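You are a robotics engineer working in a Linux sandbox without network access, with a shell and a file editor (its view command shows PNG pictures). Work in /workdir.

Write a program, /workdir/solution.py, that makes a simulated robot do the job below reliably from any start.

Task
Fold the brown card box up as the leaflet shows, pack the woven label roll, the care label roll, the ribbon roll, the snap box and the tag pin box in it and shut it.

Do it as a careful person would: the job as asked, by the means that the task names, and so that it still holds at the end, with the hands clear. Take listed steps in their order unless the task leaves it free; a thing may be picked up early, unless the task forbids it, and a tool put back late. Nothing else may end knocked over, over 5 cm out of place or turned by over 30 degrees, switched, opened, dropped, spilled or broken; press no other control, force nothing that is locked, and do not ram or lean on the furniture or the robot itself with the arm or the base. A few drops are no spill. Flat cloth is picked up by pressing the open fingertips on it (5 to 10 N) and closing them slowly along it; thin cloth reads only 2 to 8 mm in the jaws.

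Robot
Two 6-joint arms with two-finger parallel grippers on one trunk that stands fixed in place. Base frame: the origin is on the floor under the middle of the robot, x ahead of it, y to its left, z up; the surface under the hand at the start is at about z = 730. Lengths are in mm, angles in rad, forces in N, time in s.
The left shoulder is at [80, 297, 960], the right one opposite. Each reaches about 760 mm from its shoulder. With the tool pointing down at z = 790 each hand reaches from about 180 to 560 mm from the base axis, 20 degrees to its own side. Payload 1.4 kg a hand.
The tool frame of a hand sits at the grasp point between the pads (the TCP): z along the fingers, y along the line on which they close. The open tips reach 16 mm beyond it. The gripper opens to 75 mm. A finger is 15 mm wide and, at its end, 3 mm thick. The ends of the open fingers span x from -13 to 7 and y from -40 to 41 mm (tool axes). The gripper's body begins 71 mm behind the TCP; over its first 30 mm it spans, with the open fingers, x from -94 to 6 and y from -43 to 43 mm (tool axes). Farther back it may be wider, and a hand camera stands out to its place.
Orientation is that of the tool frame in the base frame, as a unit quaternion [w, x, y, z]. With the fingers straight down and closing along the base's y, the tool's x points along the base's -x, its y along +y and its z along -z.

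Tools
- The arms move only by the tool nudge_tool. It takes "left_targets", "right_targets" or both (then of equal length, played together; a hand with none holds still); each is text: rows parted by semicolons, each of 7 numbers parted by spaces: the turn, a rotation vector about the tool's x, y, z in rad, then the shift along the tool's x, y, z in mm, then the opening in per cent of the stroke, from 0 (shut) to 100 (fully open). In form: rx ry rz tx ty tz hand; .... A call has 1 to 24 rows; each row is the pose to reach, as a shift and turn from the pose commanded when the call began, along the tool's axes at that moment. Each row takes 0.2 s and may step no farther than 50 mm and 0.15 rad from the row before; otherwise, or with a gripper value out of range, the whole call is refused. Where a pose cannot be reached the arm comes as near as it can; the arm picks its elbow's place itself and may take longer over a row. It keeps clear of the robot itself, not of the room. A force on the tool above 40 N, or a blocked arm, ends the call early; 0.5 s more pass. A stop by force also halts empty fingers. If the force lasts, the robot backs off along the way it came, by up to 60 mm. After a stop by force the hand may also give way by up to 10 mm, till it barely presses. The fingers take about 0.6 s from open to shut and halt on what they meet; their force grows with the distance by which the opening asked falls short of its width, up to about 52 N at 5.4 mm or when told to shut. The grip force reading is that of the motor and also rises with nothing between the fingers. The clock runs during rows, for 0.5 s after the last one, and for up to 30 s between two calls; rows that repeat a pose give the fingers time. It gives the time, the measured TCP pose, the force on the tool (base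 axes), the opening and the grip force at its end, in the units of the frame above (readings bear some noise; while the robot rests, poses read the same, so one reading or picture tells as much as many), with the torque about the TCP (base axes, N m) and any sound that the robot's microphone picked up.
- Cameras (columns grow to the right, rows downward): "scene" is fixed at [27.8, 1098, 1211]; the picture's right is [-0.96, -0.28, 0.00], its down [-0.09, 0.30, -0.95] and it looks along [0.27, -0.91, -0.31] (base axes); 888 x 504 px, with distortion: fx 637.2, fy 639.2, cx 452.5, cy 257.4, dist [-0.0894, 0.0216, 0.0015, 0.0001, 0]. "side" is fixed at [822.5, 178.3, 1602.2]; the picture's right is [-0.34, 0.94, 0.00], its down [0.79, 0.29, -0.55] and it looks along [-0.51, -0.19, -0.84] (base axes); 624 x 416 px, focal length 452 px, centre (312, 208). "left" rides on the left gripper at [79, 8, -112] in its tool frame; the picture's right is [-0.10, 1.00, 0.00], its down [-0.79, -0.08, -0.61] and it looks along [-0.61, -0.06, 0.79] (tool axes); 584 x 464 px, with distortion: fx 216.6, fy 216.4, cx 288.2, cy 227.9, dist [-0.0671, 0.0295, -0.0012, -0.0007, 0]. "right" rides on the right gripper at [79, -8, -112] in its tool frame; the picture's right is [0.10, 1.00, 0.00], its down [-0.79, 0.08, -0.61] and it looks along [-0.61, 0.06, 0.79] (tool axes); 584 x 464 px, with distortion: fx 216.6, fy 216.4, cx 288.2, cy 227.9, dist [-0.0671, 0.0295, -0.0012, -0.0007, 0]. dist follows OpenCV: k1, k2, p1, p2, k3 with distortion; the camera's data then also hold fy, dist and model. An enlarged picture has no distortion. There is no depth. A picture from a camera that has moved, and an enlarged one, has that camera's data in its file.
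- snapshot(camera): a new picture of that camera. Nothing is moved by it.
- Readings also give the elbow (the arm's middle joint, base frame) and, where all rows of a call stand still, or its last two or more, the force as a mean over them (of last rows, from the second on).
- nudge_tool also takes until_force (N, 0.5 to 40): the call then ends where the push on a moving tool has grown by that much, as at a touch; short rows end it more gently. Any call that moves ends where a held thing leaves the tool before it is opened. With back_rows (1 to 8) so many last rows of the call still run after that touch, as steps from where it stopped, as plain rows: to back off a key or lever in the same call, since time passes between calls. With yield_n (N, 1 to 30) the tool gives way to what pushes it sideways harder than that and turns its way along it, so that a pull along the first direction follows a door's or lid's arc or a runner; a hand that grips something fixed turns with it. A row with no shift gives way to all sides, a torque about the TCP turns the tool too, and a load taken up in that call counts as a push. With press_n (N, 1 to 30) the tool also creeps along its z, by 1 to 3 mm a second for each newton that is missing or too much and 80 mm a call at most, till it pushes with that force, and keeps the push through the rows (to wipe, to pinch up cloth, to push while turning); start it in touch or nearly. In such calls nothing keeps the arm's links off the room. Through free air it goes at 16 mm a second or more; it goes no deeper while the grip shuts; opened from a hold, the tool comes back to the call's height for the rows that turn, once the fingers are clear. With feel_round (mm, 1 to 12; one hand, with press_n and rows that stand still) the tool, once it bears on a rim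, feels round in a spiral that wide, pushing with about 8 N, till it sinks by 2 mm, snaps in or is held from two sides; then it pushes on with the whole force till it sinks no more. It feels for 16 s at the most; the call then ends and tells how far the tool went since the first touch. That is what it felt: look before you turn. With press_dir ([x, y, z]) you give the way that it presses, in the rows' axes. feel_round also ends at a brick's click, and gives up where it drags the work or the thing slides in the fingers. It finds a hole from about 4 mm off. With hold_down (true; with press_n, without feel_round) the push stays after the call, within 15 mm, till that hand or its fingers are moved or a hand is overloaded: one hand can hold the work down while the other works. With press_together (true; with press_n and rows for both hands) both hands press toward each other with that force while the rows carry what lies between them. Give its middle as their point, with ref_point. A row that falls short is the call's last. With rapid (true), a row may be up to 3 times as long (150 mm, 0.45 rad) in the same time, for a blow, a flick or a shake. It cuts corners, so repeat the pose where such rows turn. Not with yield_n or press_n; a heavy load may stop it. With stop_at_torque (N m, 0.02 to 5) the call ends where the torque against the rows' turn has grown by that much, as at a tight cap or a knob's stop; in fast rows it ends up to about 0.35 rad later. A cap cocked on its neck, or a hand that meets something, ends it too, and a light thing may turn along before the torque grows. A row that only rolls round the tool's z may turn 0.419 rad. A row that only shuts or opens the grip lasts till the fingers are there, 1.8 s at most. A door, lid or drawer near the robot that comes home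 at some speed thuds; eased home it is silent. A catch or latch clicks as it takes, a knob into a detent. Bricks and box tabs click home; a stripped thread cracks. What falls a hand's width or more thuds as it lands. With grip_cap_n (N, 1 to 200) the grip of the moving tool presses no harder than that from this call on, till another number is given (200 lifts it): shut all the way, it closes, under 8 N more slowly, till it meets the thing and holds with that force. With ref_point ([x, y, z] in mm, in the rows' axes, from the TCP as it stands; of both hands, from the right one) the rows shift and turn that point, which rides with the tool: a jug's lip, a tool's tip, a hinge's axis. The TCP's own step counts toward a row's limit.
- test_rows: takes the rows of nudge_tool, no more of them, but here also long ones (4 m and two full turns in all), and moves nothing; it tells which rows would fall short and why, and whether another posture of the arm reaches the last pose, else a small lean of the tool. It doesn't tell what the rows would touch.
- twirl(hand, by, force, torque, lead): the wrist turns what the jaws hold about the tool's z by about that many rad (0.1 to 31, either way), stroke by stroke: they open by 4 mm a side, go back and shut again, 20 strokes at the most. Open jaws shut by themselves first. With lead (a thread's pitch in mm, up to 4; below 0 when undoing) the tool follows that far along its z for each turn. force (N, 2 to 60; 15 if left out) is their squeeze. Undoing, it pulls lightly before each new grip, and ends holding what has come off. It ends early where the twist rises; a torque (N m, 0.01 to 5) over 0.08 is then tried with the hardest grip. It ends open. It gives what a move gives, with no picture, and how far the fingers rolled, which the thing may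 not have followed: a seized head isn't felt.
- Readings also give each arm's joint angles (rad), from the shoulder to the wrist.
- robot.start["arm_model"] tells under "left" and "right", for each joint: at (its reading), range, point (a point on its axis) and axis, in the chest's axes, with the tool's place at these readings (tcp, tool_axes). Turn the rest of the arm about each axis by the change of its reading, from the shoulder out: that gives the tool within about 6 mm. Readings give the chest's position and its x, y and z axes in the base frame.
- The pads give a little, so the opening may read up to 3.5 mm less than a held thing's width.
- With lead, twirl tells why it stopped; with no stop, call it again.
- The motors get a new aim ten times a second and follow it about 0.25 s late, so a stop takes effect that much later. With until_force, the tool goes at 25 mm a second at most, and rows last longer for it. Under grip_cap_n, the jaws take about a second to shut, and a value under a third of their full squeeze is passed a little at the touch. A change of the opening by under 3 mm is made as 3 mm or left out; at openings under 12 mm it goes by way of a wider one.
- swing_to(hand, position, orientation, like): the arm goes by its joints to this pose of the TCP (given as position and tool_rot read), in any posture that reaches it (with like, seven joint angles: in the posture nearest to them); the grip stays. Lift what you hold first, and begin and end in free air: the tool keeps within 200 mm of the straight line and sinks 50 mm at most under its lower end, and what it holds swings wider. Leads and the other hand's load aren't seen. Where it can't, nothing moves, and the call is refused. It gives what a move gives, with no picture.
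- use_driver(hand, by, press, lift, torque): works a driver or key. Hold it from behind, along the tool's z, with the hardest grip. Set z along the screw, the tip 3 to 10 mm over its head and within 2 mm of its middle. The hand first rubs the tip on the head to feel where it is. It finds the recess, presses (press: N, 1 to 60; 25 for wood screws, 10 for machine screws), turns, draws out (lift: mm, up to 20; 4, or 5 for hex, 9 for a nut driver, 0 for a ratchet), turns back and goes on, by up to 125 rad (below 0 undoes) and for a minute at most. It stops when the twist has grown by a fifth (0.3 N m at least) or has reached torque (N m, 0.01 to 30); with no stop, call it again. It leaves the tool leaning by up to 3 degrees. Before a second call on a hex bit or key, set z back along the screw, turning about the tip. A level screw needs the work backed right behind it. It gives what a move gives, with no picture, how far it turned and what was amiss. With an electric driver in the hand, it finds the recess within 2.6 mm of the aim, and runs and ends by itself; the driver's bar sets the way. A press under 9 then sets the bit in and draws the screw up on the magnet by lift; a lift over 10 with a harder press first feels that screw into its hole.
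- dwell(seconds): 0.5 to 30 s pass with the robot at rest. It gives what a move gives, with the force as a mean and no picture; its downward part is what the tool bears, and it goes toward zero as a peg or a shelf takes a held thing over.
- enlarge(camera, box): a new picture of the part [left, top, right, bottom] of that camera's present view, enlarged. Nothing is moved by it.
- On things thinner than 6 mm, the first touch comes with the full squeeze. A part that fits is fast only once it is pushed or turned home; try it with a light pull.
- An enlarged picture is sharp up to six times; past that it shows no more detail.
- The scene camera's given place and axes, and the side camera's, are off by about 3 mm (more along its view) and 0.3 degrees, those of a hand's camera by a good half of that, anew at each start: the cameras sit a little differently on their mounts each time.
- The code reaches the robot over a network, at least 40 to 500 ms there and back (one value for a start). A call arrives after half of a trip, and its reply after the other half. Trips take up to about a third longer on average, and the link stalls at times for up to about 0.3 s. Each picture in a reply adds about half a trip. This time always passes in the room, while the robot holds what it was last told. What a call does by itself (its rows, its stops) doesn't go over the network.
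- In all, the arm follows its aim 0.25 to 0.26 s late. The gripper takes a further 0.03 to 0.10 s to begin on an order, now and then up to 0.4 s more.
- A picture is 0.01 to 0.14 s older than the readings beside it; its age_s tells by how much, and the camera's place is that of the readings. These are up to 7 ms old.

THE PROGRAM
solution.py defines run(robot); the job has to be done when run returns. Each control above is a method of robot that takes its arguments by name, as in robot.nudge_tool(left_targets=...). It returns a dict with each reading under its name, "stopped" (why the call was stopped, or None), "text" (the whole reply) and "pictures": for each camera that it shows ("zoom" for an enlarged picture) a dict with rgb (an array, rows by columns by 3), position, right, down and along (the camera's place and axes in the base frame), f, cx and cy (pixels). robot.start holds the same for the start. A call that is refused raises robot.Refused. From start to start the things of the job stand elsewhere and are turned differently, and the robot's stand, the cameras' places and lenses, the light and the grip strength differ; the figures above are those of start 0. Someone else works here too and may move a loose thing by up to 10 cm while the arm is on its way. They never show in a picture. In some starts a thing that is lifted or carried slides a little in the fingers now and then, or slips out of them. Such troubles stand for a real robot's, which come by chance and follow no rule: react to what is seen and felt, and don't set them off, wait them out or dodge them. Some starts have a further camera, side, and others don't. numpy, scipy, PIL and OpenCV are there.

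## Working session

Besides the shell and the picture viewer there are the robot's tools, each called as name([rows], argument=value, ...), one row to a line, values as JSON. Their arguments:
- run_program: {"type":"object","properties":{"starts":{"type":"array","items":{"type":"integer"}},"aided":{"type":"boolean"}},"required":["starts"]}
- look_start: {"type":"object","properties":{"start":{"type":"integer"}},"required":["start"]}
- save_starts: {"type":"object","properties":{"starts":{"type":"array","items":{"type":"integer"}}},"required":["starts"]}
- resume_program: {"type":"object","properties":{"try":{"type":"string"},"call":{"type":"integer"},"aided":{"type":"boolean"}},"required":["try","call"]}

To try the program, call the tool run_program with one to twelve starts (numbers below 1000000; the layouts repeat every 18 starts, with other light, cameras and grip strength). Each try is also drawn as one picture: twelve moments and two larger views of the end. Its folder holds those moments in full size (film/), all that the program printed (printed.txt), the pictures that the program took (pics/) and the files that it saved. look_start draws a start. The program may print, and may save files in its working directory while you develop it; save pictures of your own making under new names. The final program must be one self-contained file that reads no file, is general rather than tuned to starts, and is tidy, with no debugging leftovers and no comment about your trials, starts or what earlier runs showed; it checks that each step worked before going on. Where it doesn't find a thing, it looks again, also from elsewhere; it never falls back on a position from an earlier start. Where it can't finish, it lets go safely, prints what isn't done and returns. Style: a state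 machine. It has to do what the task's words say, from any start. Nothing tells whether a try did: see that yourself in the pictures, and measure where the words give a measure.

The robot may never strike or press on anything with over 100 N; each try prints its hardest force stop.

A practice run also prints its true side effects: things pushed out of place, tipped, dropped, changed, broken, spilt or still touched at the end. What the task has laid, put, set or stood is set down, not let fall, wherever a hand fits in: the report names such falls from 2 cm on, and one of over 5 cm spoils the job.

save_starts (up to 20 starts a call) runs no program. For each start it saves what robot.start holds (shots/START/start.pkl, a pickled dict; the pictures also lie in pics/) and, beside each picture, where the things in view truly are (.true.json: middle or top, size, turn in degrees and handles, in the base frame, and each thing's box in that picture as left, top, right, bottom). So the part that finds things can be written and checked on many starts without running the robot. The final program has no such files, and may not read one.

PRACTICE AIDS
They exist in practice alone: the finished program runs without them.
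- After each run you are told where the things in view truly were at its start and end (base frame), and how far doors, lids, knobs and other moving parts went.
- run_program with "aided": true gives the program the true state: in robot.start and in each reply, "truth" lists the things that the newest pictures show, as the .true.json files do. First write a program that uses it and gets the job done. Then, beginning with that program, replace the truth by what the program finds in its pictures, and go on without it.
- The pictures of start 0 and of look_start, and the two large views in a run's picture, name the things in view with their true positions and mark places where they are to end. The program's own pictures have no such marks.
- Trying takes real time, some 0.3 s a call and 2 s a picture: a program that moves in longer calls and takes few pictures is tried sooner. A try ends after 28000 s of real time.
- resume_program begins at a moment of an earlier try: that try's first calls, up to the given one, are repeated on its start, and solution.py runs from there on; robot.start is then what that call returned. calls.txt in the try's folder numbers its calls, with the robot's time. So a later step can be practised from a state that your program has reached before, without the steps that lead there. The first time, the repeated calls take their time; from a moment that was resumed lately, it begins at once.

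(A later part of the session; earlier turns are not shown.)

```bash
cd /workdir && wc -l src/* && cat dev/hooks.py && cat dev/tail.py
```

```text
   217 src/1_base.py
   250 src/2_pictures.py
    73 src/3_finding.py
   124 src/4_rig.py
   273 src/5_cell.py
   438 src/6_folding.py
   167 src/7_packing.py
   188 src/8_job.py
  1730 total
# logging hooks shared by the dry run and by dev builds (exec'd in the program's namespace)
import time as _time
np.set_printoptions(precision=1,suppress=True,linewidth=200)
def short(v):
    if isinstance(v,(float,np.floating)): return '%.3g'%v
    if isinstance(v,np.ndarray): return '['+' '.join('%.0f'%x for x in v[:3,3])+' z %.1f %.1f]'%tuple(v[:2,2]) if v.shape==(4,4) else 'R' if v.shape==(3,3) else str(v)
    if isinstance(v,(tuple,list)): return '('+','.join(map(short,v[:5]))+')'
    return str(v)
LINE=[]
def note(*a): LINE.append(' '.join(map(short,a)))
def flush():
    if LINE: print(' '.join(LINE));LINE.clear()
def logged(name):
    f=globals()[name]
    def g(cell,*a,**k):
        flush();note('>',name,*[x for x in a if not isinstance(x,list)][:2]);r=f(cell,*a,**k)
        if isinstance(r,(bool,np.bool_,list)): note('=',r)
        return r
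    globals()[name]=g
for _n in'slide_box tow_box prise bend fold_ear set_panel lift_front roll_front seat_front lift_back pick_up set_down search'.split(): logged(_n)
def around(owner,name,after=None,before=None,static=False):
    f=globals()[name] if owner is None else getattr(owner,name)
    def g(*a,**k):
        if before: before(*a)
        r=f(*a,**k)
        if after: after(r,*a)
        return r
    if owner is None: globals()[name]=g
    else: setattr(owner,name,staticmethod(g) if static else g)
SLACKS=[]
def _opt(o): SLACKS.append(o.slack);note(o.hand[0].upper(),'s%.0f'%o.slack,o.choice)
around(Cell,'best',lambda r,*a:_opt(r),static=True)
around(Cell,'team',lambda r,*a:(_opt(r[0]),_opt(r[1]),SLACKS.append(r[2]-20),note('gap%.0f'%r[2])),static=True)
around(None,'plan_hold',lambda r,*a:(flush(),note('hold',a[1],'spot' if len(a)>2 else 'slot',r[0] and r[0][1:],'s%.0f'%r[1])))
around(None,'carry_way',lambda r,c,h,*a:note('way n%d zmax%.0f s%.0f'%(len(r),max(s.pose[2,3] for s in r)-753,c.rate(h.hand,r,c.obstacles())[0]),'to',a[1]))
around(Lid,'take_up',before=lambda s,sh:(flush(),note('> lid',sh)))
around(Cell,'withdraw',before=lambda s:(flush(),note('> withdraw')))
_travel=Cell.travel;_gap=Cell.route_gap
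def travel(s,goals):
    G=[];s.route_gap=lambda *a:(G.append(_gap(s,*a)),G[-1])[1]
    try: _travel(s,goals)
    finally: del s.route_gap
    if max(G)<6: note('ROUTE%.0f'%max(G))
Cell.travel=travel
exec(open('/workdir/dev/hooks.py').read())
import pickle,functools,traceback
TRUE={'front wall':'front','wall top':'top','inner wall':'inner','back wall':'back','right lid wing':'right wing','left lid wing':'left wing','lid flap':'flap'}
AB=lambda n:''.join(w[0] for w in n.split()) if ' ' in n else n
OFFS=[];TRUTH={};COUNT=[0];SHARES=[]
class Stop(BaseException): pass
_call=Rig.call
def call(s,name,**a):
    COUNT[0]+=1;r=_call(s,name,**a)
    if 'blocked' in str(r.get('stopped')):
        h='left' if 'left' in r['stopped'] else 'right';note('BLOCK',(100*(solve_arm(h,s.command_for(h,s.wanted[h]))-s.joints(h))).round(),(100*(s.wanted[h].q-s.joints(h))).round())
    if name=='nudge_tool':
        for h in HANDS:
            if h+'_targets' in a and np.abs(s.wanted[h].wrench).max()>8:
                v=np.array(a[h+'_targets'].split(';')[-1].split(),float);T=s.commanded[h]@twist_frame(v);q=solve_arm(h,T)
                if q is not None: OFFS.append(np.r_[COUNT[0],'blocked' in str(r.get('stopped')) and h in r['stopped'],q-s.joints(h),apart(T,read_pose(r,h)),r[h+'_contact_force'],s.wanted[h].wrench[:3]])
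    if r.get('stopped'): note('STOP@%d'%COUNT[0],str(r['stopped'])[:40])
    if 'heard' in r['text']: note('@%d'%COUNT[0],*re.findall('heard:.*',r['text']))
    if 'short by' in r['text']: note('SHORT@%d'%COUNT[0],max(map(float,re.findall(r'short by ([\d.]+) mm',r['text'])),default=0))
    if name=='snapshot':
        for t in r.get('truth') or[]:
            n=t['name']
            if n=='brown card box': TRUTH['box']=(COUNT[0],np.r_[t['centre'][:2],np.radians(t['yaw'])])
            elif 'now' in t and n.startswith('brown'): TRUTH[TRUE.get(n[15:],n[15:])]=(COUNT[0],t['now'])
            elif n in ITEMS: TRUTH[n]=(COUNT[0],np.r_[t['centre'],t['yaw'],t['tilt']])
    return r
Rig.call=call
def fresh(): return{k:v for k,(n,v) in TRUTH.items() if n>=COUNT[0]-1}
_picture=Belief.picture
def picture(s,camera,shot):
    p=_picture(s,camera,shot);p.shot=shot;return p
Belief.picture=picture
around(Belief,'align',lambda r,b,p:note(p.camera[0]+'%.2f'%SHARES[-1]))
around(Belief,'fit',lambda r,*a:SHARES.append(r))
def boxerr(b):
    t=fresh().get('box')
    return None if t is None else np.r_[b.part('box')[:2]-t[:2],np.degrees(wrap(b.part('box')[2]-t[2]))]
def dump(kind,s,pictures,**k):
    b=s.belief;shots=[(p.camera,{**p.shot,'rgb':cv2.imencode('.png',np.ascontiguousarray(p.shot['rgb']))[1]}) for p in pictures]
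    return dict(kind=kind,mean=b.mean.copy(),cov=b.cov.copy(),mount=b.mount,shots=shots,truth=fresh(),places=s.places(),**k)
_settle=Cell.settle_on;INSIDE=[0]
def settle_on(s,pictures,*a,**k):
    if INSIDE[0]: return _settle(s,pictures,*a,**k)
    d=dump('look',s,pictures);SHARES.clear();r=_settle(s,pictures,*a,**k);e=boxerr(s.belief)
    if not r or len(SHARES)>1 or e is not None and np.abs(e).max()>6: note('LOOK@%d'%COUNT[0],r,tuple(SHARES),e);pickle.dump(d,open('l%04d.pkl'%COUNT[0],'wb'))
    return r
Cell.settle_on=settle_on
_measure=Cell.measure;SHOWN={}
def measure(s,pictures,creases):
    b=s.belief;d=dump('measure',s,pictures,creases=creases);pickle.dump(d,open('m%04d.pkl'%COUNT[0],'wb'));t=fresh();SHARES.clear()
    if 'truth' in OPT:
        for k in CREASES:
            if k in t: b.expect(k,t[k],1.5)
    INSIDE[0]=1
    try: r=_measure(s,pictures,creases)
    finally: INSIDE[0]=0
    flush();e=boxerr(b);A=b.angles()
    note('  @%d'%COUNT[0],'' if r else 'FAIL','%.2f'%SHARES[-1],'%.0f,%.0f,%.0f'%(*b.part('box')[:2],np.degrees(b.part('box')[2])),'' if e is None or np.abs(e).max()<5 else e)
    for k in CREASES:
        if k in creases or k in t and abs(t[k]-A[k])>5 or abs(t.get(k,A[k])-SHOWN.get(k,0))>4: note(AB(k)+'=%.0f'%A[k]+('/%.0f'%t[k] if k in t else ''));SHOWN[k]=t.get(k,A[k])
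    return r
Cell.measure=measure
_spot=spot_items
def spot_items(cell,p,names,middle,half):
    r=_spot(cell,p,names,middle,half);t=fresh();bad=False
    for n in names:
        if n in r and n in t:
            e=r[n][1][:2,3]-t[n][:2];dy=0 if ITEMS[n].is_round else np.degrees(wrap(2*(yaw_of(r[n][1])-np.radians(t[n][3]))))/2
            if np.abs(e).max()>8 or abs(dy)>7: note('ITEM@%d'%COUNT[0],AB(n),r[n][0],e,dy)
        elif n not in r and half[0]<200: note('MISS@%d'%COUNT[0],AB(n))
    pickle.dump(dump('items',cell,[p],names=names,middle=middle,half=half),open('i%04d.pkl'%COUNT[0],'wb'))
    return r
Cell.note=(lambda f:lambda s,n,p:(f(s,n,p),n in s.packed and np.abs(s.packed[n][:2,3]-SHOWN.get(n,999)).max()>3 and(note(AB(n),s.packed[n][:2,3].round()),SHOWN.update({n:s.packed[n][:2,3]}))))(Cell.note)
KEYS='commanded heading adrift near_edge far_bound right_bound left_bound items packed variety'.split()
def save(j,name):
    c=j.cell;d={k:getattr(c,k) for k in KEYS};r={k:v for k,v in c.reply.items() if k.startswith(HANDS) or k=='t'}
    d.update(clicks=c.clicks,wanted={h:tuple(w) for h,w in c.wanted.items()},hold=c.hold and tuple(c.hold),reply=r,mean=c.belief.mean,cov=c.belief.cov,mount=c.belief.mount,tries=dict(j.tries),prised=j.prised,in_doubt=j.in_doubt,stage=j.stage,state=name,count=COUNT[0])
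    pickle.dump(d,open('s%04d.pkl'%COUNT[0],'wb'))
def state(name):
    f=getattr(Job,name)
    @functools.wraps(f)
    def g(j):
        flush();save(j,name);note('[%d]'%COUNT[0])
        if name==OPT.get('until') or COUNT[0]>int(OPT.get('calls',1500)): raise Stop
        try: return f(j)
        finally: flush()
    setattr(Job,name,g)
for _n in'survey clear sides ears front cover back pack shut check'.split(): state(_n)
if 'extra' in OPT: exec(open('/workdir/dev/'+OPT['extra']).read())
def run(robot):
    d=pickle.load(open(OPT['resume'],'rb')) if 'resume' in OPT else None
    if d:
        class Proxy:
            start=pickle.load(open('/workdir/shots/0/start.pkl','rb'))
            def __getattr__(s,k): return getattr(robot,k)
        j=Job(Proxy());c=j.cell;b=c.belief
        for k in KEYS+['reply']: setattr(c,k,d[k])
        c.wanted={h:Row(*w) for h,w in d['wanted'].items()};c.hold=d['hold'] and Hold(*d['hold']);b.mean,b.cov,b.mount=d['mean'],d['cov'],d['mount']
        j.tries=Counter(d['tries']);j.prised=d['prised'];j.in_doubt=d['in_doubt'];j.stage=d.get('stage');c.clicks=d.get('clicks',0);j.state=getattr(j,d['state']);COUNT[0]=d['count'];SHOWN.update(b.angles())
    else: j=Job(robot)
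    try: j.run();flush();print('DONE',COUNT[0],j.cell.reply.get('t'))
    except GiveUp as e: flush();j.abandon(e)
    except Stop: flush();print('stopped at',COUNT[0])
    except Exception: flush();print(''.join(traceback.format_exc().splitlines(True)[-10:]))
    np.save('offs.npy',np.array(OFFS));print(' '*2500)
_prise=prise;_pl=Rig.play;INP=[0]
def prise(cell,name):
    INP[0]=1
    try: return _prise(cell,name)
    finally: INP[0]=0
def play_(s,paths,*a,**k):
    _pl(s,paths,*a,**k)
    if INP[0]:
        for h in paths:
            if s.wanted[h].wrench[2]<-5: note('(%.1f z%.0f w%.0f)'%(np.degrees(s.pose(h)[2,1]-s.aim(h)[2,1])*np.sign(s.aim(h)[:3,1]@(s.aim(h)[:3,3]-s.belief.box()@[0,0,0,1]@np.eye(4)[:,:3])),tip_of(s.pose(h))[2]-tip_of(s.aim(h))[2],s.opening(h)))
Rig.play=play_
if 'trace' in OPT:
    WATCH=OPT['trace'].split(',');_play=Rig.play
    def play(s,paths,*a,**k):
        n=int(OPT.get('split',999));m=max(map(len,paths.values()))
        if m>n and any(s.aim(h)[2,3]<TABLE+60 and s.belief.true_pose(h,paths[h][-1].q)[2,3]<TABLE+60 for h in paths):
            play(s,{h:p[:n] for h,p in paths.items()},**k);return play(s,{h:p[n:] or p[-1:] for h,p in paths.items()},*a,**k)
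        _play(s,paths,*a,**k);low=[h for h in paths if s.pose(h)[2,3]<TABLE+int(OPT.get('low',85))]
        if not low or COUNT[0]<int(OPT.get('from',0)): return
        flush();Bi=inverse(s.belief.box());n=COUNT[0];s.call('snapshot',camera=OPT.get('cam',low[0]));t=fresh()
        f=lambda v:','.join('%.0f'%x for x in v)
        print('   %d'%n,*['%s=%.0f'%(w,v) for w in WATCH for k,v in t.items() if AB(k)==w],*['| %s %s want %s w%.0f g%.0f F%s m%s'%(h[0],f(apply(Bi,tip_of(s.pose(h)))),f(apply(Bi,tip_of(s.aim(h)))),s.opening(h),s.reply[h+'_grip_force'],f(Bi[:3,:3]@s.wanted[h].wrench[:3]),f(Bi[:3,:3]@s.reply[h+'_contact_force'])) for h in low[:int(OPT.get('hands',1))]])
    Rig.play=play

if 'run_x' in globals(): run=run_x
around(None,'find_table_edge',lambda r,*a:note('edge',r))
GAPS=[];around(Cell,'routes',lambda r,*a:GAPS.append(max(x.gap for x in r)))
def gapnote(r,*a):
    if min(GAPS,default=9)<3: note('GAP@%d'%COUNT[0],round(min(GAPS)))
    GAPS.clear()
around(Cell,"travel",gapnote)
```

```bash
cd /workdir && cat src/8_job.py
```

```text
"§ The job"
class GiveUp(Exception):
    """A step has failed too often."""
WINDOWS={**dict.fromkeys(SIDES,(83,125)),**dict.fromkeys(EARS[:2],(80,110)),**dict.fromkeys(EARS[2:],(86,125)),**dict.fromkeys(WINGS,(87,125)),'flap':(50,150)}
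"# Where the box lies for each stage: its least x, its least distance from the table's edge, how far it lies to the side that its front faces, and by how many degrees its lid is turned away from the robot. Panels on the robot's side need table under their edges."
STAGES={'near side':(400,172,25,4),'walls':(372,48,42,5),'front':(374,55,12,4),'near wing':(395,108,105,15),'cover':(382,55,92,-3),'contents':(380,70,25,4)}
class Job:
    """The state machine. Each state makes one move, checks its outcome and names the state to go on with."""
    def __init__(self,robot):
        self.cell=Cell(robot);self.belief=self.cell.belief
        self.tries=Counter();self.prised=set();self.in_doubt=();self.stage=None;self.state=self.survey
    def run(self):
        shaken=False
        while self.state:
            try:
                if shaken: self.recover()
                shaken=False;self.state=self.state()
            except Trouble as trouble:
                print(f'{self.state.__name__}: {trouble}');shaken=True
                self.attempt('get past '+self.state.__name__,16)
    def attempt(self,what,limit):
        """Count a try at something. Later tries choose more freely among the ways to do it."""
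        self.cell.variety=min(12,5*self.tries[what]);self.tries[what]+=1
        if self.tries[what]>limit: raise GiveUp(f'could not {what}')
    def recover(self):
        self.cell.withdraw()
        if self.state!=self.survey and not self.cell.hold: self.check_creases()
    def work_on(self,*creases):
        """Mark creases as unknown until they have been measured again."""
        self.in_doubt=creases
    def check_creases(self):
        self.cell.observe(*self.in_doubt);self.in_doubt=()
    def is_set(self,name): return WINDOWS[name][0]<=self.belief.angle(name)<=WINDOWS[name][1]
    def nearest_first(self,names): return sorted(names,key=lambda name:self.belief.crease(name)[0,3])
    def work_pose(self,stage):
        """Where the box is to lie for a stage, turned the way that is nearer to how it lies now."""
        cell=self.cell;least_x,from_edge,y,turn=STAGES[stage];x=max(least_x,cell.near_edge+from_edge)
        if np.cos(self.belief.part('box')[2])<0: return np.array([x,y,np.radians(180+turn)])
        return np.array([x,min(-y,cell.left_bound-290),np.radians(-turn)])
    def position(self,stage):
        """Bring the box to its place for a stage. Once there, it may drift farther while the work goes well."""
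        goal=self.work_pose(stage);leeway=1.7 if stage==self.stage and not self.cell.variety else 1
        for _ in range(5):
            x,y,turn=self.belief.part('box')-goal;near=stage.startswith('near')
            if -13*(1 if near else leeway)<x<(12+18*near)*leeway and abs(y)<20*leeway and abs(wrap(turn))<0.1*leeway: break
            if self.make_room([goal],CLEAR-12): continue
            (tow_box if self.belief.angle('front')>80 else slide_box)(self.cell,goal);self.cell.observe();leeway*=1.15
        self.stage=stage
    def zone(self,goals):
        """Points on the table that the box covers on its way to some poses."""
        start=self.belief.part('box');points=fold_points(panel_frames(self.belief.angles()),FACE_PANEL,FACE_POINT)[::2]
        changes=[np.r_[goal[:2]-start[:2],wrap(goal[2]-start[2])] for goal in goals]
        poses=[start+t*change for change in changes for t in np.linspace(0,1,6)]
        return np.vstack([apply(box_frame(pose),points)[:,:2] for pose in poses or[start]])
    def in_the_way(self,goals,margin):
        zone=self.zone(goals);gaps={name:cdist([place[:2,3]],zone).min() for name,place in self.cell.items.items()}
        return sorted((name for name in gaps if gaps[name]<margin),key=lambda name:-self.cell.items[name][0,3])
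    def make_room(self,goals,margin):
        """Move one item that is in the way to a free spot. Returns whether there was any."""
        names=self.in_the_way(goals,margin)
        if names: self.attempt(f'move the {names[0]} aside',7);self.set_aside(names[0],self.zone(goals))
        return bool(names)
    def spare_places(self,name,origin,zone):
        folded={**dict.fromkeys(CREASES,90),'back':46,'lid':0,'flap':65}
        later=apply(box_frame(self.work_pose('contents'))@inverse(self.belief.box()),self.belief.standing(folded))
        return spare_places(self.cell,name,origin[:2,3],zone,np.r_[later,self.cell.obstacles(skip=[name,*NAMES])])
    def set_aside(self,name,zone):
        spare=self.spare_places(name,self.cell.items[name],zone);hold,_=plan_hold(self.cell,name,spare)
        if hold is None: raise Trouble(f'no way to move the {name} was found')
        set_down(self.cell,pick_up(self.cell,hold),spare)
    def tend_items(self):
        """Set down an item that a trouble has left in a hand, and look for those that are lost."""
        cell=self.cell
        if cell.hold and is_held(cell,cell.hold):
            hold=cell.hold;start=cell.aim(hold.hand)@inverse(hold.at(frame(),0).pose)
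            fits_in=self.state==self.pack and best_place(cell,hold,None)[0]>-3 and self.tries['get past pack']%3
            set_down(cell,start,None if fits_in else self.spare_places(hold.name,start,self.zone([self.work_pose('contents')])))
        cell.hold=None;lost=[name for name in ITEMS if name not in cell.places()]
        if lost and(missing:=search(cell,lost)): raise Trouble(f'the {missing[0]} was not found')
    def survey(self):
        """Find the blank and the items, and learn the arms' errors from views of the blank."""
        cell,belief=self.cell,self.belief;self.attempt('find the box and the items',4)
        pictures=[cell.snapshot(camera) for camera in('scene',*HANDS)]
        belief.forget();belief.expect('box',belief.locate(pictures)[0],[25,25,0.1])
        for picture in pictures: belief.align(picture)
        if not cell.calibrate(): return self.survey
        cell.travel(dict.fromkeys(HANDS));cell.call('dwell',seconds=0.5);pictures=pictures[1:]+[cell.snapshot(hand) for hand in HANDS]
        edges=[edge for picture in pictures if(edge:=find_table_edge(belief,picture))]
        if not edges: raise Trouble("the table's edge was not seen")
        cell.near_edge=np.median(edges);blank=apply(belief.box(),RIM_POINT)
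        self.tend_items();items=np.array([place[:2,3] for place in cell.items.values()])
        cell.far_bound=max(items[:,0].max()+45,630)
        cell.right_bound=min(items[:,1].min(),-360)-70;cell.left_bound=max(items[:,1].max()+60,blank[:,1].max()+20,230)
        return self.clear
    def clear(self):
        """Move items that lie where the blank is to be folded."""
        self.tend_items()
        return self.clear if self.make_room([self.work_pose('near side'),self.work_pose('walls')],CLEAR) else self.sides
    def raise_leaf(self,name,final,stage):
        self.attempt(f'fold the {name}',10);self.tend_items();self.position(stage);self.work_on(*(NAMES[i] for i in CARRIED[name]))
        if self.belief.angle(name)>=20 or name in self.prised:
            self.prised.discard(name);bend(self.cell,name,final);self.check_creases();return
        if not prise(self.cell,name): self.check_creases()
        if self.belief.angle(name)>4.5: self.prised.add(name)
        self.work_on()
    def sides(self):
        for name,stage in zip(self.nearest_first(SIDES),('near side','walls')):
            if not self.is_set(name): self.raise_leaf(name,170,stage);return self.sides
        return self.ears
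    def ears(self):
        """Turn the four ears in, and leave the sides upright."""
        for name in EARS[::-1]:
            if not self.is_set(name) and self.tries[f'fold the {name}']<4:
                self.attempt(f'fold the {name}',4);self.position('walls');self.work_on(*(NAMES[i] for i in CARRIED[PANELS[name].parent]))
                fold_ear(self.cell,name,158 if 'front' in name else 161);self.check_creases()
                return self.ears
        for name in SIDES:
            if not 85<self.belief.angle(name)<96 and not self.tries[f'right the {name}']:
                self.attempt(f'right the {name}',3);self.work_on(name);set_panel(self.cell,name,95,90);self.check_creases()
                return self.ears
        return self.front
    def front(self):
        """Raise the front wall, and roll it over the ears until its tabs click."""
        cell,belief=self.cell,self.belief;self.attempt('lock the front wall',12);self.position('front');self.work_on(*FRONT_WALL)
        if belief.angle('front')<20: lift_front(cell,False);lift_front(cell,True)
        elif belief.angle('front')<=80 or not cell.clicks: roll_front(cell)
        self.check_creases()
        if belief.angle('front')<=80: return self.front
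        self.work_on('front');seat_front(cell);self.check_creases();self.tries['seat the front wall']+=1
        is_locked=belief.angle('front')>80 and(cell.clicks or self.tries['seat the front wall']>2)
        return self.cover if is_locked else self.front
    def cover(self):
        """Crease the lid's wings and its flap."""
        for name,final,stage in zip((*self.nearest_first(WINGS),'flap'),(170,170,125),('near wing','cover','cover')):
            if not self.is_set(name): self.raise_leaf(name,final,stage);return self.cover
        return self.back
    def back(self):
        angle=self.belief.angle('back')
        if angle>38: return self.pack
        self.attempt('raise the back wall',7);self.position('contents');self.work_on('back','lid')
        if angle<15: lift_back(self.cell)
        else: Lid(self.cell).raise_back()
        self.check_creases()
        return self.back
    def pack(self):
        """Put the next item in its slot, by way of a nearer spot if need be, and look into the box."""
        cell=self.cell;self.tend_items()
        name=next((name for name in ITEMS if name not in cell.packed or not fits(name,cell.packed[name])),None)
        if name is None: return self.shut
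        self.attempt(f'pack the {name}',9);self.position('contents');hold,slack=plan_hold(cell,name)
        tries=self.tries[f'pack the {name}']
        if slack<(2 if tries==1 else -3) and name in cell.items and tries%3: self.set_aside(name,self.zone([]));return self.pack
        if hold is None: raise Trouble(f'no way to pack the {name} was found')
        set_down(cell,pick_up(cell,hold),None);self.check_contents()
        return self.pack
    def check_contents(self):
        cell=self.cell;names=list(cell.packed);pictures=cell.observe()
        finds=[spot_items(cell,picture,names,self.belief.box()[:3,3],(110,110)) for picture in pictures]
        for name in names:
            cell.forget(name);seen=[found[name] for found in finds if name in found]
            if seen: cell.note(name,max(seen,key=lambda find:find[0])[1])
    def gape(self): return 180-self.belief.angle('back')-self.belief.angle('lid')
    def shut(self):
        self.attempt('shut the lid',8)
        if self.gape()>50: self.position('contents')
        self.work_on('back','lid','flap')
        if self.gape()<12: press_lid(self.cell)
        else: Lid(self.cell).shut()
        return self.check
    def check(self):
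        """Let the card settle with the hands off, and see that the lid has stayed down."""
        self.cell.travel(dict.fromkeys(HANDS));self.cell.call('dwell',seconds=5);self.check_creases()
        if self.gape()>(3 if self.tries['shut the lid']<3 else 6) or self.belief.angle('flap')<75: return self.shut
        self.cell.travel(dict.fromkeys(HANDS))
        return None
    def abandon(self,reason):
        """Let go safely and tell what is left to do."""
        with suppress(Trouble): self.cell.withdraw()
        with suppress(Trouble):
            if self.cell.hold: self.tend_items()
        with suppress(Trouble): self.cell.travel(dict.fromkeys(HANDS))
        unpacked=', '.join(name for name in ITEMS if name not in self.cell.packed) or 'nothing'
        print(f'Not done: {reason} (state {self.state.__name__}). The box is not shut. Still to pack: {unpacked}.')
def run(robot):
    job=Job(robot)
    try: job.run()
    except GiveUp as reason: job.abandon(reason)
    else: print('The box is folded, packed and shut.')
```

```bash
cd /workdir && cat src/5_cell.py
```

```text
"§ Placing the arms"
"# An arm is a set of balls (x, y, z, radius in the tool's frame): two fingers, the gripper with its camera, the wrist and the forearm. GUARDS are the radii that keep one arm's command clear of the other's."
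FINGER_BALLS=np.array([(0,0,11,5),(-3,1,0,9),(-8,2,-14,12),(-8,4,-32,14),(-30,4,-28,13),(-8,8,-48,17),(-40,8,-48,18),(-72,8,-52,17)],float)
PALM_BALLS=np.array([(x,y,-70,20) for x in(-78,-55,-32,-8) for y in(-24,0,24)]+[(-44,0,z,30) for z in(-100,-120,-140,-166,-185)]+[(88,0,-122,18)]+[(x,0,-122,8) for x in(0,18,36,54,70)],float)
RADII=np.r_[FINGER_BALLS[:,3],FINGER_BALLS[:,3],PALM_BALLS[:,3],[30]*3,[32]*3,25,[32]*9]
GUARDS=RADII+np.r_[[-10]*16,[-5]*3,[-14]*10,-8,2,2,5,-8,[-3]*5,0,0,6,0,3,1,7,[0]*9]
BULK=~np.isin(np.arange(len(RADII)),np.r_[0:5,8:13])
PARKED={hand:solve_arm(hand,tool([290,-MIRROR[hand]*330,960],-UP,[-1,0,0])) for hand in HANDS}
PRESS=22
"# With its elbow straighter than this, an arm goes on flexing for two seconds after its motors have stopped."
STRETCHED=0.8
AMPLE_GAP=12
Route=namedtuple('Route','path balls gap')
Option=namedtuple('Option','value slack hand choice balls commanded')
def arm_balls(hand,q,width):
    T,points,axes=arm_chain(hand,q);elbow,cuff,wrist=points[2:5];inward=MIRROR[hand]*axes[4]
    finger=FINGER_BALLS[:,:3]+[0,width/2,0]
    return np.vstack([apply(T,np.r_[finger,finger*[1,-1,1],PALM_BALLS[:,:3]]),wrist-np.outer([30,45,65],inward),cuff+np.outer([0,-20,20],axes[3]),(cuff+wrist)/2-40*inward,elbow+np.outer(np.linspace(0,0.9,9),cuff-elbow)])
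def trunk_gap(balls): return(np.maximum(balls[...,0]-170,balls[...,2]-875)-RADII).min()
def arm_gap(one,other,radii=RADII):
    n=len(radii);distances=cdist(np.reshape(one,(-1,3)),np.reshape(other,(-1,3)))
    return(distances.reshape(-1,n,len(other),n).min((0,2))-radii[:,None]-radii).min()
def finger_gap(step,points):
    """How far the two wedge-shaped fingers stay from some points."""
    x,y,z=apply(inverse(step.pose),points).T;depth=16-z;y=np.abs(y)-step.width/2
    faces=[-depth,depth-71,x-7,(-x-6-0.85*depth)/1.31,-y,y-np.interp(depth,[0,26,66],[3,6,22])]
    return np.max(faces,0).min(initial=99)
def joint_path(hand,stations,width):
    rows=[]
    for a,b in zip(stations,stations[1:]):
        distance,angle=apart(forward(hand,a),forward(hand,b))
        n=int(max(np.abs(b-a).max()/0.13,distance/42,angle/0.13))+1
        rows+=[Row(q,np.zeros(6),width) for q in np.linspace(a,b,n+1)[1:]]
    return rows
def pressing(pose,force=PRESS): return Step(pose,0,-force*UP)
class Cell(Rig):
    """The arms with what is known of the work place: the table's bounds, the box and the items."""
    def __init__(self,robot):
        super().__init__(robot)
        self.near_edge=250.0;self.far_bound=800.0;self.right_bound=-560.0;self.left_bound=450.0
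        self.items={};self.packed={};self.hold=None;self.variety=0;self.random=np.random.default_rng(0)
    def places(self):
        """Where the items on the table and those in the box are, in the base frame."""
        return{**self.items,**{name:self.belief.box()@local for name,local in self.packed.items()}}
    def is_over_floor(self,place):
        x,y,_=apply(inverse(self.belief.box()),place[:3,3]);return abs(x)<96 and abs(y)<66
    def forget(self,name): self.items.pop(name,None);self.packed.pop(name,None)
    def note(self,name,place):
        self.forget(name)
        if self.is_over_floor(place): self.packed[name]=inverse(self.belief.box())@place
        else: self.items[name]=place
    def obstacles(self,changes=(),skip=()):
        """Points on the standing card and on the items' tops."""
        points=[self.belief.standing(changes,[name for name in skip if name in PANELS])]
        for name,place in self.places().items():
            if name not in skip:
                rim=item_outline(name);n=1 if ITEMS[name].is_round else 6
                rim=np.linspace(rim,np.roll(rim,-1,0),n,endpoint=False).reshape(-1,3)
                points.append(apply(raised(place,ITEMS[name].height),np.r_[rim,0.6*rim[::2]]))
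        return np.vstack(points)
    def room_gap(self,balls):
        """Behind the items the leaflet leans back, and to their left lie other things, the low ones first."""
        x,y,z=np.moveaxis(balls,-1,0);height=z-TABLE
        behind=self.far_bound+0.3*np.clip(height-40,0,150)-x
        left=np.maximum(self.left_bound-y,height-np.interp(y-self.left_bound,[60,150],[36,66]))
        return min((np.min([behind,left,y-self.right_bound],0)-RADII).min(),trunk_gap(balls)-5)
    def rate(self,hand,steps,obstacles=()):
        """The least slack, in about mm, over some steps, and the arm's balls as they are and as commanded."""
        slack=25;balls=[];commanded=[]
        for step in steps:
            q=self.belief.motor_angles(hand,step.pose);margin=joint_margin(q)
            if margin<0.03: return -99,None,None
            arm=arm_balls(hand,q,step.width);balls.append(arm);commanded.append(arm)
            slack=min(slack,(margin-0.05)*100,(q[2]-0.56)*64,self.room_gap(arm),(arm[:,2]-RADII-TABLE)[BULK].min()-3)
            if step.force is not None:
                give=load_torques(hand,q,step.wrench())/STIFFNESS;commanded[-1]=arm_balls(hand,q+give,step.width)
                lead=np.linalg.norm(commanded[-1][0]-arm[0])
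                slack=min(slack,joint_margin(q+give)*100,trunk_gap(commanded[-1]),(MOST_LEAD+20-lead)/2)
            if len(obstacles): slack=min(slack,1.5*(cdist(arm[BULK],obstacles).min(1)-RADII[BULK]).min())
        return slack,np.array(balls),np.array(commanded)
    def options(self,choices,steps_of,cost_of,obstacles,hands=HANDS,alone=0):
        """Each hand's feasible choices, best first. The other hand is away during the first alone steps."""
        options=[]
        for choice in choices:
            steps=steps_of(choice)
            for hand in hands:
                slack,balls,commanded=self.rate(hand,steps,obstacles)
                if slack>-12:
                    value=slack+min(slack-4,0)-cost_of(choice)-self.variety*self.random.random()
                    options.append(Option(value,slack,hand,choice,balls[alone:],commanded[alone:]))
        return sorted(options,key=lambda option:-option.value)
    def holders(self,spots,obstacles,counter=np.zeros(3),z=HALF_CARD,sides=(-0.25,0,0.25,0.5),cost_of=lambda spot:0):
        """Options for pressing the box down with shut fingers at one of some spots, as (pose, cost)."""
        def steps_of(choice):
            press=pressing(choice[0]);return[press,press.adding(counter),press.up(65)]
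        tips=[(apply(self.belief.box(),[*spot,z]),cost_of(spot)) for spot in spots];options=[]
        for hand in HANDS:
            choices=[(leaning(hand,tip,out,MIRROR[hand]*side,roll),cost+8*out+8*abs(side)+abs(roll)) for(tip,cost),out,side,roll in product(tips,(0,0.25,0.5),sides,(-1.3,-0.65,0,0.65,1.3)) if tip[0]>self.near_edge+10]
            gaps=[finger_gap(pressing(pose),obstacles[obstacles[:,2]>TABLE+z+10]) for pose,_ in choices]
            choices=[(pose,cost+1.5*max(0,14-gap)) for(pose,cost),gap in zip(choices,gaps) if gap>4]
            options+=self.options(choices,steps_of,lambda choice:choice[1],obstacles,[hand])
        return sorted(options,key=lambda option:-option.value)
    @staticmethod
    def best(options):
        if not options: raise Trouble('no hand can get there')
        return options[0]
    @staticmethod
    def team(workers,helpers):
        """The best worker and helper that keep clear of each other."""
        best=(-np.inf,)
        for worker in workers[:24]:
            for helper in helpers:
                value=worker.value+0.5*helper.value
                if value<=best[0]: break
                if helper.hand==worker.hand: continue
                gap=min(arm_gap(worker.balls,helper.balls)+4,arm_gap(worker.commanded,helper.commanded,GUARDS))
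                value-=0.5*max(0,32-gap)+3*max(0,22-gap)
                if gap>10 and value>best[0]: best=(value,worker,helper,gap)
        if len(best)==1: raise Trouble('the hands cannot get there together')
        return best[1:]
    def route(self,hand,path,obstacles):
        """A path with the arm's balls at each row, and the least clearance that they keep on the way."""
        arm=np.array([arm_balls(hand,row.q,row.width) for row in[self.wanted[hand],*path]])
        way=np.linspace(arm[1:-1],arm[2:],3,endpoint=False).reshape(-1,*arm.shape[1:])
        if len(path)<3: return Route(path,arm,np.inf)
        gaps=self.room_gap(way)+7,(way[...,2]-RADII).min()-TABLE-15,(obstacles.query(way)[0]-RADII).min()-9
        return Route(path,arm,min(gaps))
    def routes(self,hand,goal,obstacles):
        start=self.wanted[hand].q;end=PARKED[hand] if goal is None else self.belief.motor_angles(hand,goal.pose)
        if joint_margin(end)<0: raise Trouble(f'the {hand} hand cannot reach {goal.pose[:3,3].round()}')
        ways=[[]]
        for height in(840,900,970):
            lifted=[solve_arm(hand,raised(T,max(0,height-T[2,3]))) for T in(forward(hand,start),forward(hand,end))]
            ways.append([q for q in lifted if joint_margin(q)>0 and q[2]>0.65])
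        ways+=[[PARKED[hand]],ways[-1][:1]+[PARKED[hand]]+ways[-1][1:]]
        for shoulder in np.outer((0.12,0.25,0.4),np.eye(6)[1]): ways+=[[end-shoulder],[start-shoulder,end-shoulder]]
        width=self.wanted[hand].width if goal is None else goal.width
        return[self.route(hand,joint_path(hand,[start,*way,end],width),obstacles) for way in ways]
    def travel(self,goals):
        """Take hands through free air to their goal steps; None stands for the parking place."""
        self.realign();obstacles=KDTree(self.obstacles());best=(-np.inf,None)
        routes=[self.routes(hand,goals[hand],obstacles) if hand in goals else[self.route(hand,[],obstacles)] for hand in HANDS]
        for pair in sorted(product(*routes),key=lambda pair:max(len(route.path) for route in pair)):
            if min(AMPLE_GAP,*(route.gap for route in pair))<=best[0]: continue
            left,right=(len(route.path) for route in pair);rows=np.arange(1,left+right+1)
            for waits in((0,0),(right*2//3,0),(0,left*2//3)):
                arms=[route.balls[np.clip(rows-wait,0,len(route.path))] for route,wait in zip(pair,waits)]
                gap=min(AMPLE_GAP,*(route.gap for route in pair),*(arm_gap([a],[b])-15 for a,b in zip(*arms)))
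                plan={hand:[self.wanted[hand]]*wait+route.path for hand,route,wait in zip(HANDS,pair,waits) if route.path}
                if gap>best[0]: best=(gap,plan)
        self.play(best[1],hold=10*any(row.q[2]<STRETCHED for path in best[1].values() for row in path))
    def creep(self,hand,step,**options):
        """Go to a step in free air and make up for the arm's lag. Returns the shift that this took."""
        self.move(hand,[step],hold=1,**options)
        shift=frame(p=np.clip(0.8*(step.pose[:3,3]-self.pose(hand)[:3,3]),-8,8))
        self.move(hand,[step._replace(pose=shift@step.pose)],hold=1,**options)
        return shift
    def let_go(self,hand,height=65):
        """Take a pressing hand's load off, and lift it."""
        pose=self.aim(hand);self.move(hand,[Step(pose,None,-2*UP),Step(raised(pose,8)),Step(raised(pose,height))])
    def braced(self,hand,steps,hold_down,share=0.7,speed=80,hold=0,**options):
        """Move one hand while the other one holds the box down and meets a share of its level push."""
        path=self.line(hand,steps,speed);q=self.belief.motor_angles(OTHER[hand],hold_down.pose)
        brace=[Row(q,hold_down.adding(-share*row.wrench[:3]*[1,1,0]).wrench(),0) for row in path]
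        self.play({hand:path,OTHER[hand]:brace},hold,**options)
    def follow(self,hand,stages,tolerance,most,tries=3,speed=40):
        """Go through stages of steps, correcting the push by the hand's lag. Returns the correction."""
        extra=np.zeros(3)
        def corrected(step):
            force=step.force+extra;level=force[:2]*min(1,most/max(np.hypot(*force[:2]),1e-6))
            return step._replace(force=np.r_[level,np.clip(force[2],-24,10)])
        for stage in stages:
            goal=stage[-1];is_last=stage is stages[-1]
            for attempt in range(tries if is_last else 2):
                self.move(hand,[corrected(step) for step in(stage[-1:] if attempt else stage)],speed)
                lag=goal.point-self.reached(hand,goal);give=compliance(hand,self.joints(hand),goal.point)
                extra=corrected(goal).force-goal.force+0.8*np.linalg.solve(give,np.clip(lag,-18,18))
                if np.linalg.norm(lag)<(tolerance if is_last else 9): break
        return extra
    def withdraw(self):
        """Take all loads off, let go of any card, and draw both hands back and up from where they are."""
        for hand in HANDS:
            self.wanted[hand]=self.wanted[hand]._replace(q=np.clip(self.joints(hand),JOINT_LOW+0.01,JOINT_HIGH-0.01))
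        with suppress(Trouble): self.move_both({hand:[Step(self.aim(hand))] for hand in HANDS},hold=1)
        for hand in sorted(HANDS,key=lambda hand:-self.pose(hand)[2,3]):
            here=Step(self.aim(hand));keeps=self.hold and self.hold.hand==hand
            if here.pose[2,3]>TABLE+(80 if keeps else 200): continue
            if not keeps and self.opening(hand)>self.wanted[hand].width+1.5: here=here._replace(width=min(OPEN,self.opening(hand)+16))
            for way in([here.back(30),here.back(30).up(60)],[here.up(70)],[here.back(60)])[int(bool(keeps)):]:
                with suppress(Trouble): self.move(hand,[here]*3+way,60);break
        self.realign()
    def settle_on(self,pictures,turn=0.6,least=0.55,ignored=()):
        """Fit the box in fresh pictures, searching the table if it has moved. Returns the matching share."""
        belief=self.belief;belief.loosen('box',[3,3,0.02]);belief.expect('lift',0,belief.part('lift',belief.prior))
        for name in('back','lid'): belief.loosen(name,1.5*(belief.angle('back')>10))
        before=belief.copy();fits=[(belief.fit(pictures,least=0,ignored=ignored),belief.copy())]
        if fits[0][0]<0.7:
            belief.restore(before)
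            for guess in(belief.locate(pictures,turn)[0],belief.part('box')):
                belief.restore(before);belief.expect('box',guess,[12,12,0.07])
                fits.append((belief.fit(pictures,(26,18,12,8,5,4,3),0,ignored=ignored),belief.copy()))
                if fits[-1][0]>=0.7: break
        share,fitted=max(fits,key=lambda fit:fit[0]);belief.restore(fitted if share>=0.8 else before)
        if least<=share<0.8:
            "# A poor match tells roughly how the box lies, but nothing about the robot."
            for block in('box','creases'): belief.mean[belief.index[block]]=belief.part(block,fitted[0])
        return share
    def look(self,*hands):
        """Check the box's pose with hovering hands' cameras just before they go down."""
        before=self.belief.box();self.play({hand:[self.wanted[hand]] for hand in hands})
        pictures=[self.snapshot(hand) for hand in hands]
        if all(self.settle_on(pictures,ignored=ignored)<0.55 for ignored in((),CARRIED['back'])): raise Trouble('the box does not look as expected')
        distance,angle=apart(before,self.belief.box())
        if distance>14 or angle>0.08: raise Moved('the box has moved')
    def approach(self,hand,first,hold_down=None,height=60):
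        """Hover over a first step and over the spot to hold down, and look. Returns that spot, corrected."""
        before=self.belief.box();helper=None if hold_down is None else hold_down.up(65)
        self.travel({hand:first.up(height),OTHER[hand]:helper});self.look(hand)
        return hold_down and hold_down._replace(pose=self.belief.box()@inverse(before)@hold_down.pose)
    def descend(self,hand,steps,hold_down,counter=np.zeros(3)):
        """The worker goes to its steps while the helper comes down and presses."""
        down=[hold_down.up(3),hold_down.slack(),hold_down.adding(counter)]
        self.move_both({hand:steps,OTHER[hand]:down},75,hold=1)
    def viewpoint(self,hand,tip,lean):
        """A pose to look from, with the fingers leaning ahead (a tangent) by lean or as much as they must."""
        for ahead in np.arange(lean,1.3,0.1):
            pose=tool(tip,[ahead,0,-1],[-1,0,0]);q=self.belief.motor_angles(hand,pose)
            if joint_margin(q)>0.06 and q[2]>0.7: break
        return Step(pose,0)
    def watch(self,middle,height=300):
        """Pictures by both hands from above a point."""
        height=max(height,self.obstacles()[:,2].max(initial=0)-TABLE+165);goals={}
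        for hand in HANDS:
            x,y=np.clip(middle[0],330,450),np.clip(middle[1],-150,150)-MIRROR[hand]*125
            goals[hand]=self.viewpoint(hand,[x+38,y,TABLE+height-134],-0.1)
        return self.pictures_from(goals)
    def pictures_from(self,goals):
        self.travel(goals);hands=[hand for hand in goals if goals[hand]];self.play({hand:[self.wanted[hand]] for hand in hands})
        return[self.snapshot(hand) for hand in hands]
    def calibrate(self):
        """View the flat blank in several postures, which tells how the joints' readings are off."""
        belief=self.belief;x,y,_=belief.part('box');fitted=Counter()
        def learn(pictures):
            belief.loosen('box',[1,1,0.005]);fitted.update(picture.camera for picture in pictures if belief.align(picture))
        learn(self.watch([x,y]))
        for hand in HANDS:
            m=MIRROR[hand];middle=np.array([np.clip(x,340,420),-m*np.clip(-m*y,0,220),TABLE])
            for shift,out,side,roll in(((0,-60*m,120),0,0,0.7*m),((60,-20*m,85),0.4,0.3*m,0),((0,10*m,80),0.2,-0.3*m,-0.8*m)):
                step=Step(leaning(hand,middle+shift,out,side,-roll),0)
                if self.rate(hand,[step])[0]>0: learn(self.pictures_from({hand:step,OTHER[hand]:None}))
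        return all(fitted[hand]>=2 for hand in HANDS)
    def observe(self,*creases):
        """Look at the box from above and measure some creases."""
        belief=self.belief;spot=np.mean([belief.crease(name)[:3,3] for name in creases]+[belief.box()[:3,3]],0)
        if creases:
            frames=panel_frames(belief.angles())
            nearest=min(apply(belief.box()@frames[name],outline_of(name))[:,0].min() for name in creases)
            spot[0]=min(nearest+45,belief.part('box')[0]+25)
        for height,nearer,least in((300,0,0.8),(350,30,0.55)):
            pictures=self.watch(spot-[nearer,0,0],height)
            if self.measure(pictures,creases,least): return pictures
        raise Trouble('the box was not recognised')
    def measure(self,pictures,creases,least):
        """Find the box's pose from its known panels and scan the creases, then refine all of it."""
        belief=self.belief;creases=[name for name in CREASES if name in creases];before=belief.copy()
        for ignored,spread in(([i for name in creases for i in CARRIED[name]],1.5),((),4))*bool(creases):
            self.settle_on(pictures,least=0.35,ignored=ignored);belief.scan(pictures,creases)
            found=belief.mean;belief.restore(before)
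            for block in('box',*creases): belief.expect(block,belief.part(block,found),[5,5,0.03] if block=='box' else spread)
            if belief.fit(pictures,(13,8,5,4,3),0.85)>=0.85: return True
        if self.settle_on(pictures)>=least: return True
        belief.restore(before)
        return False
```

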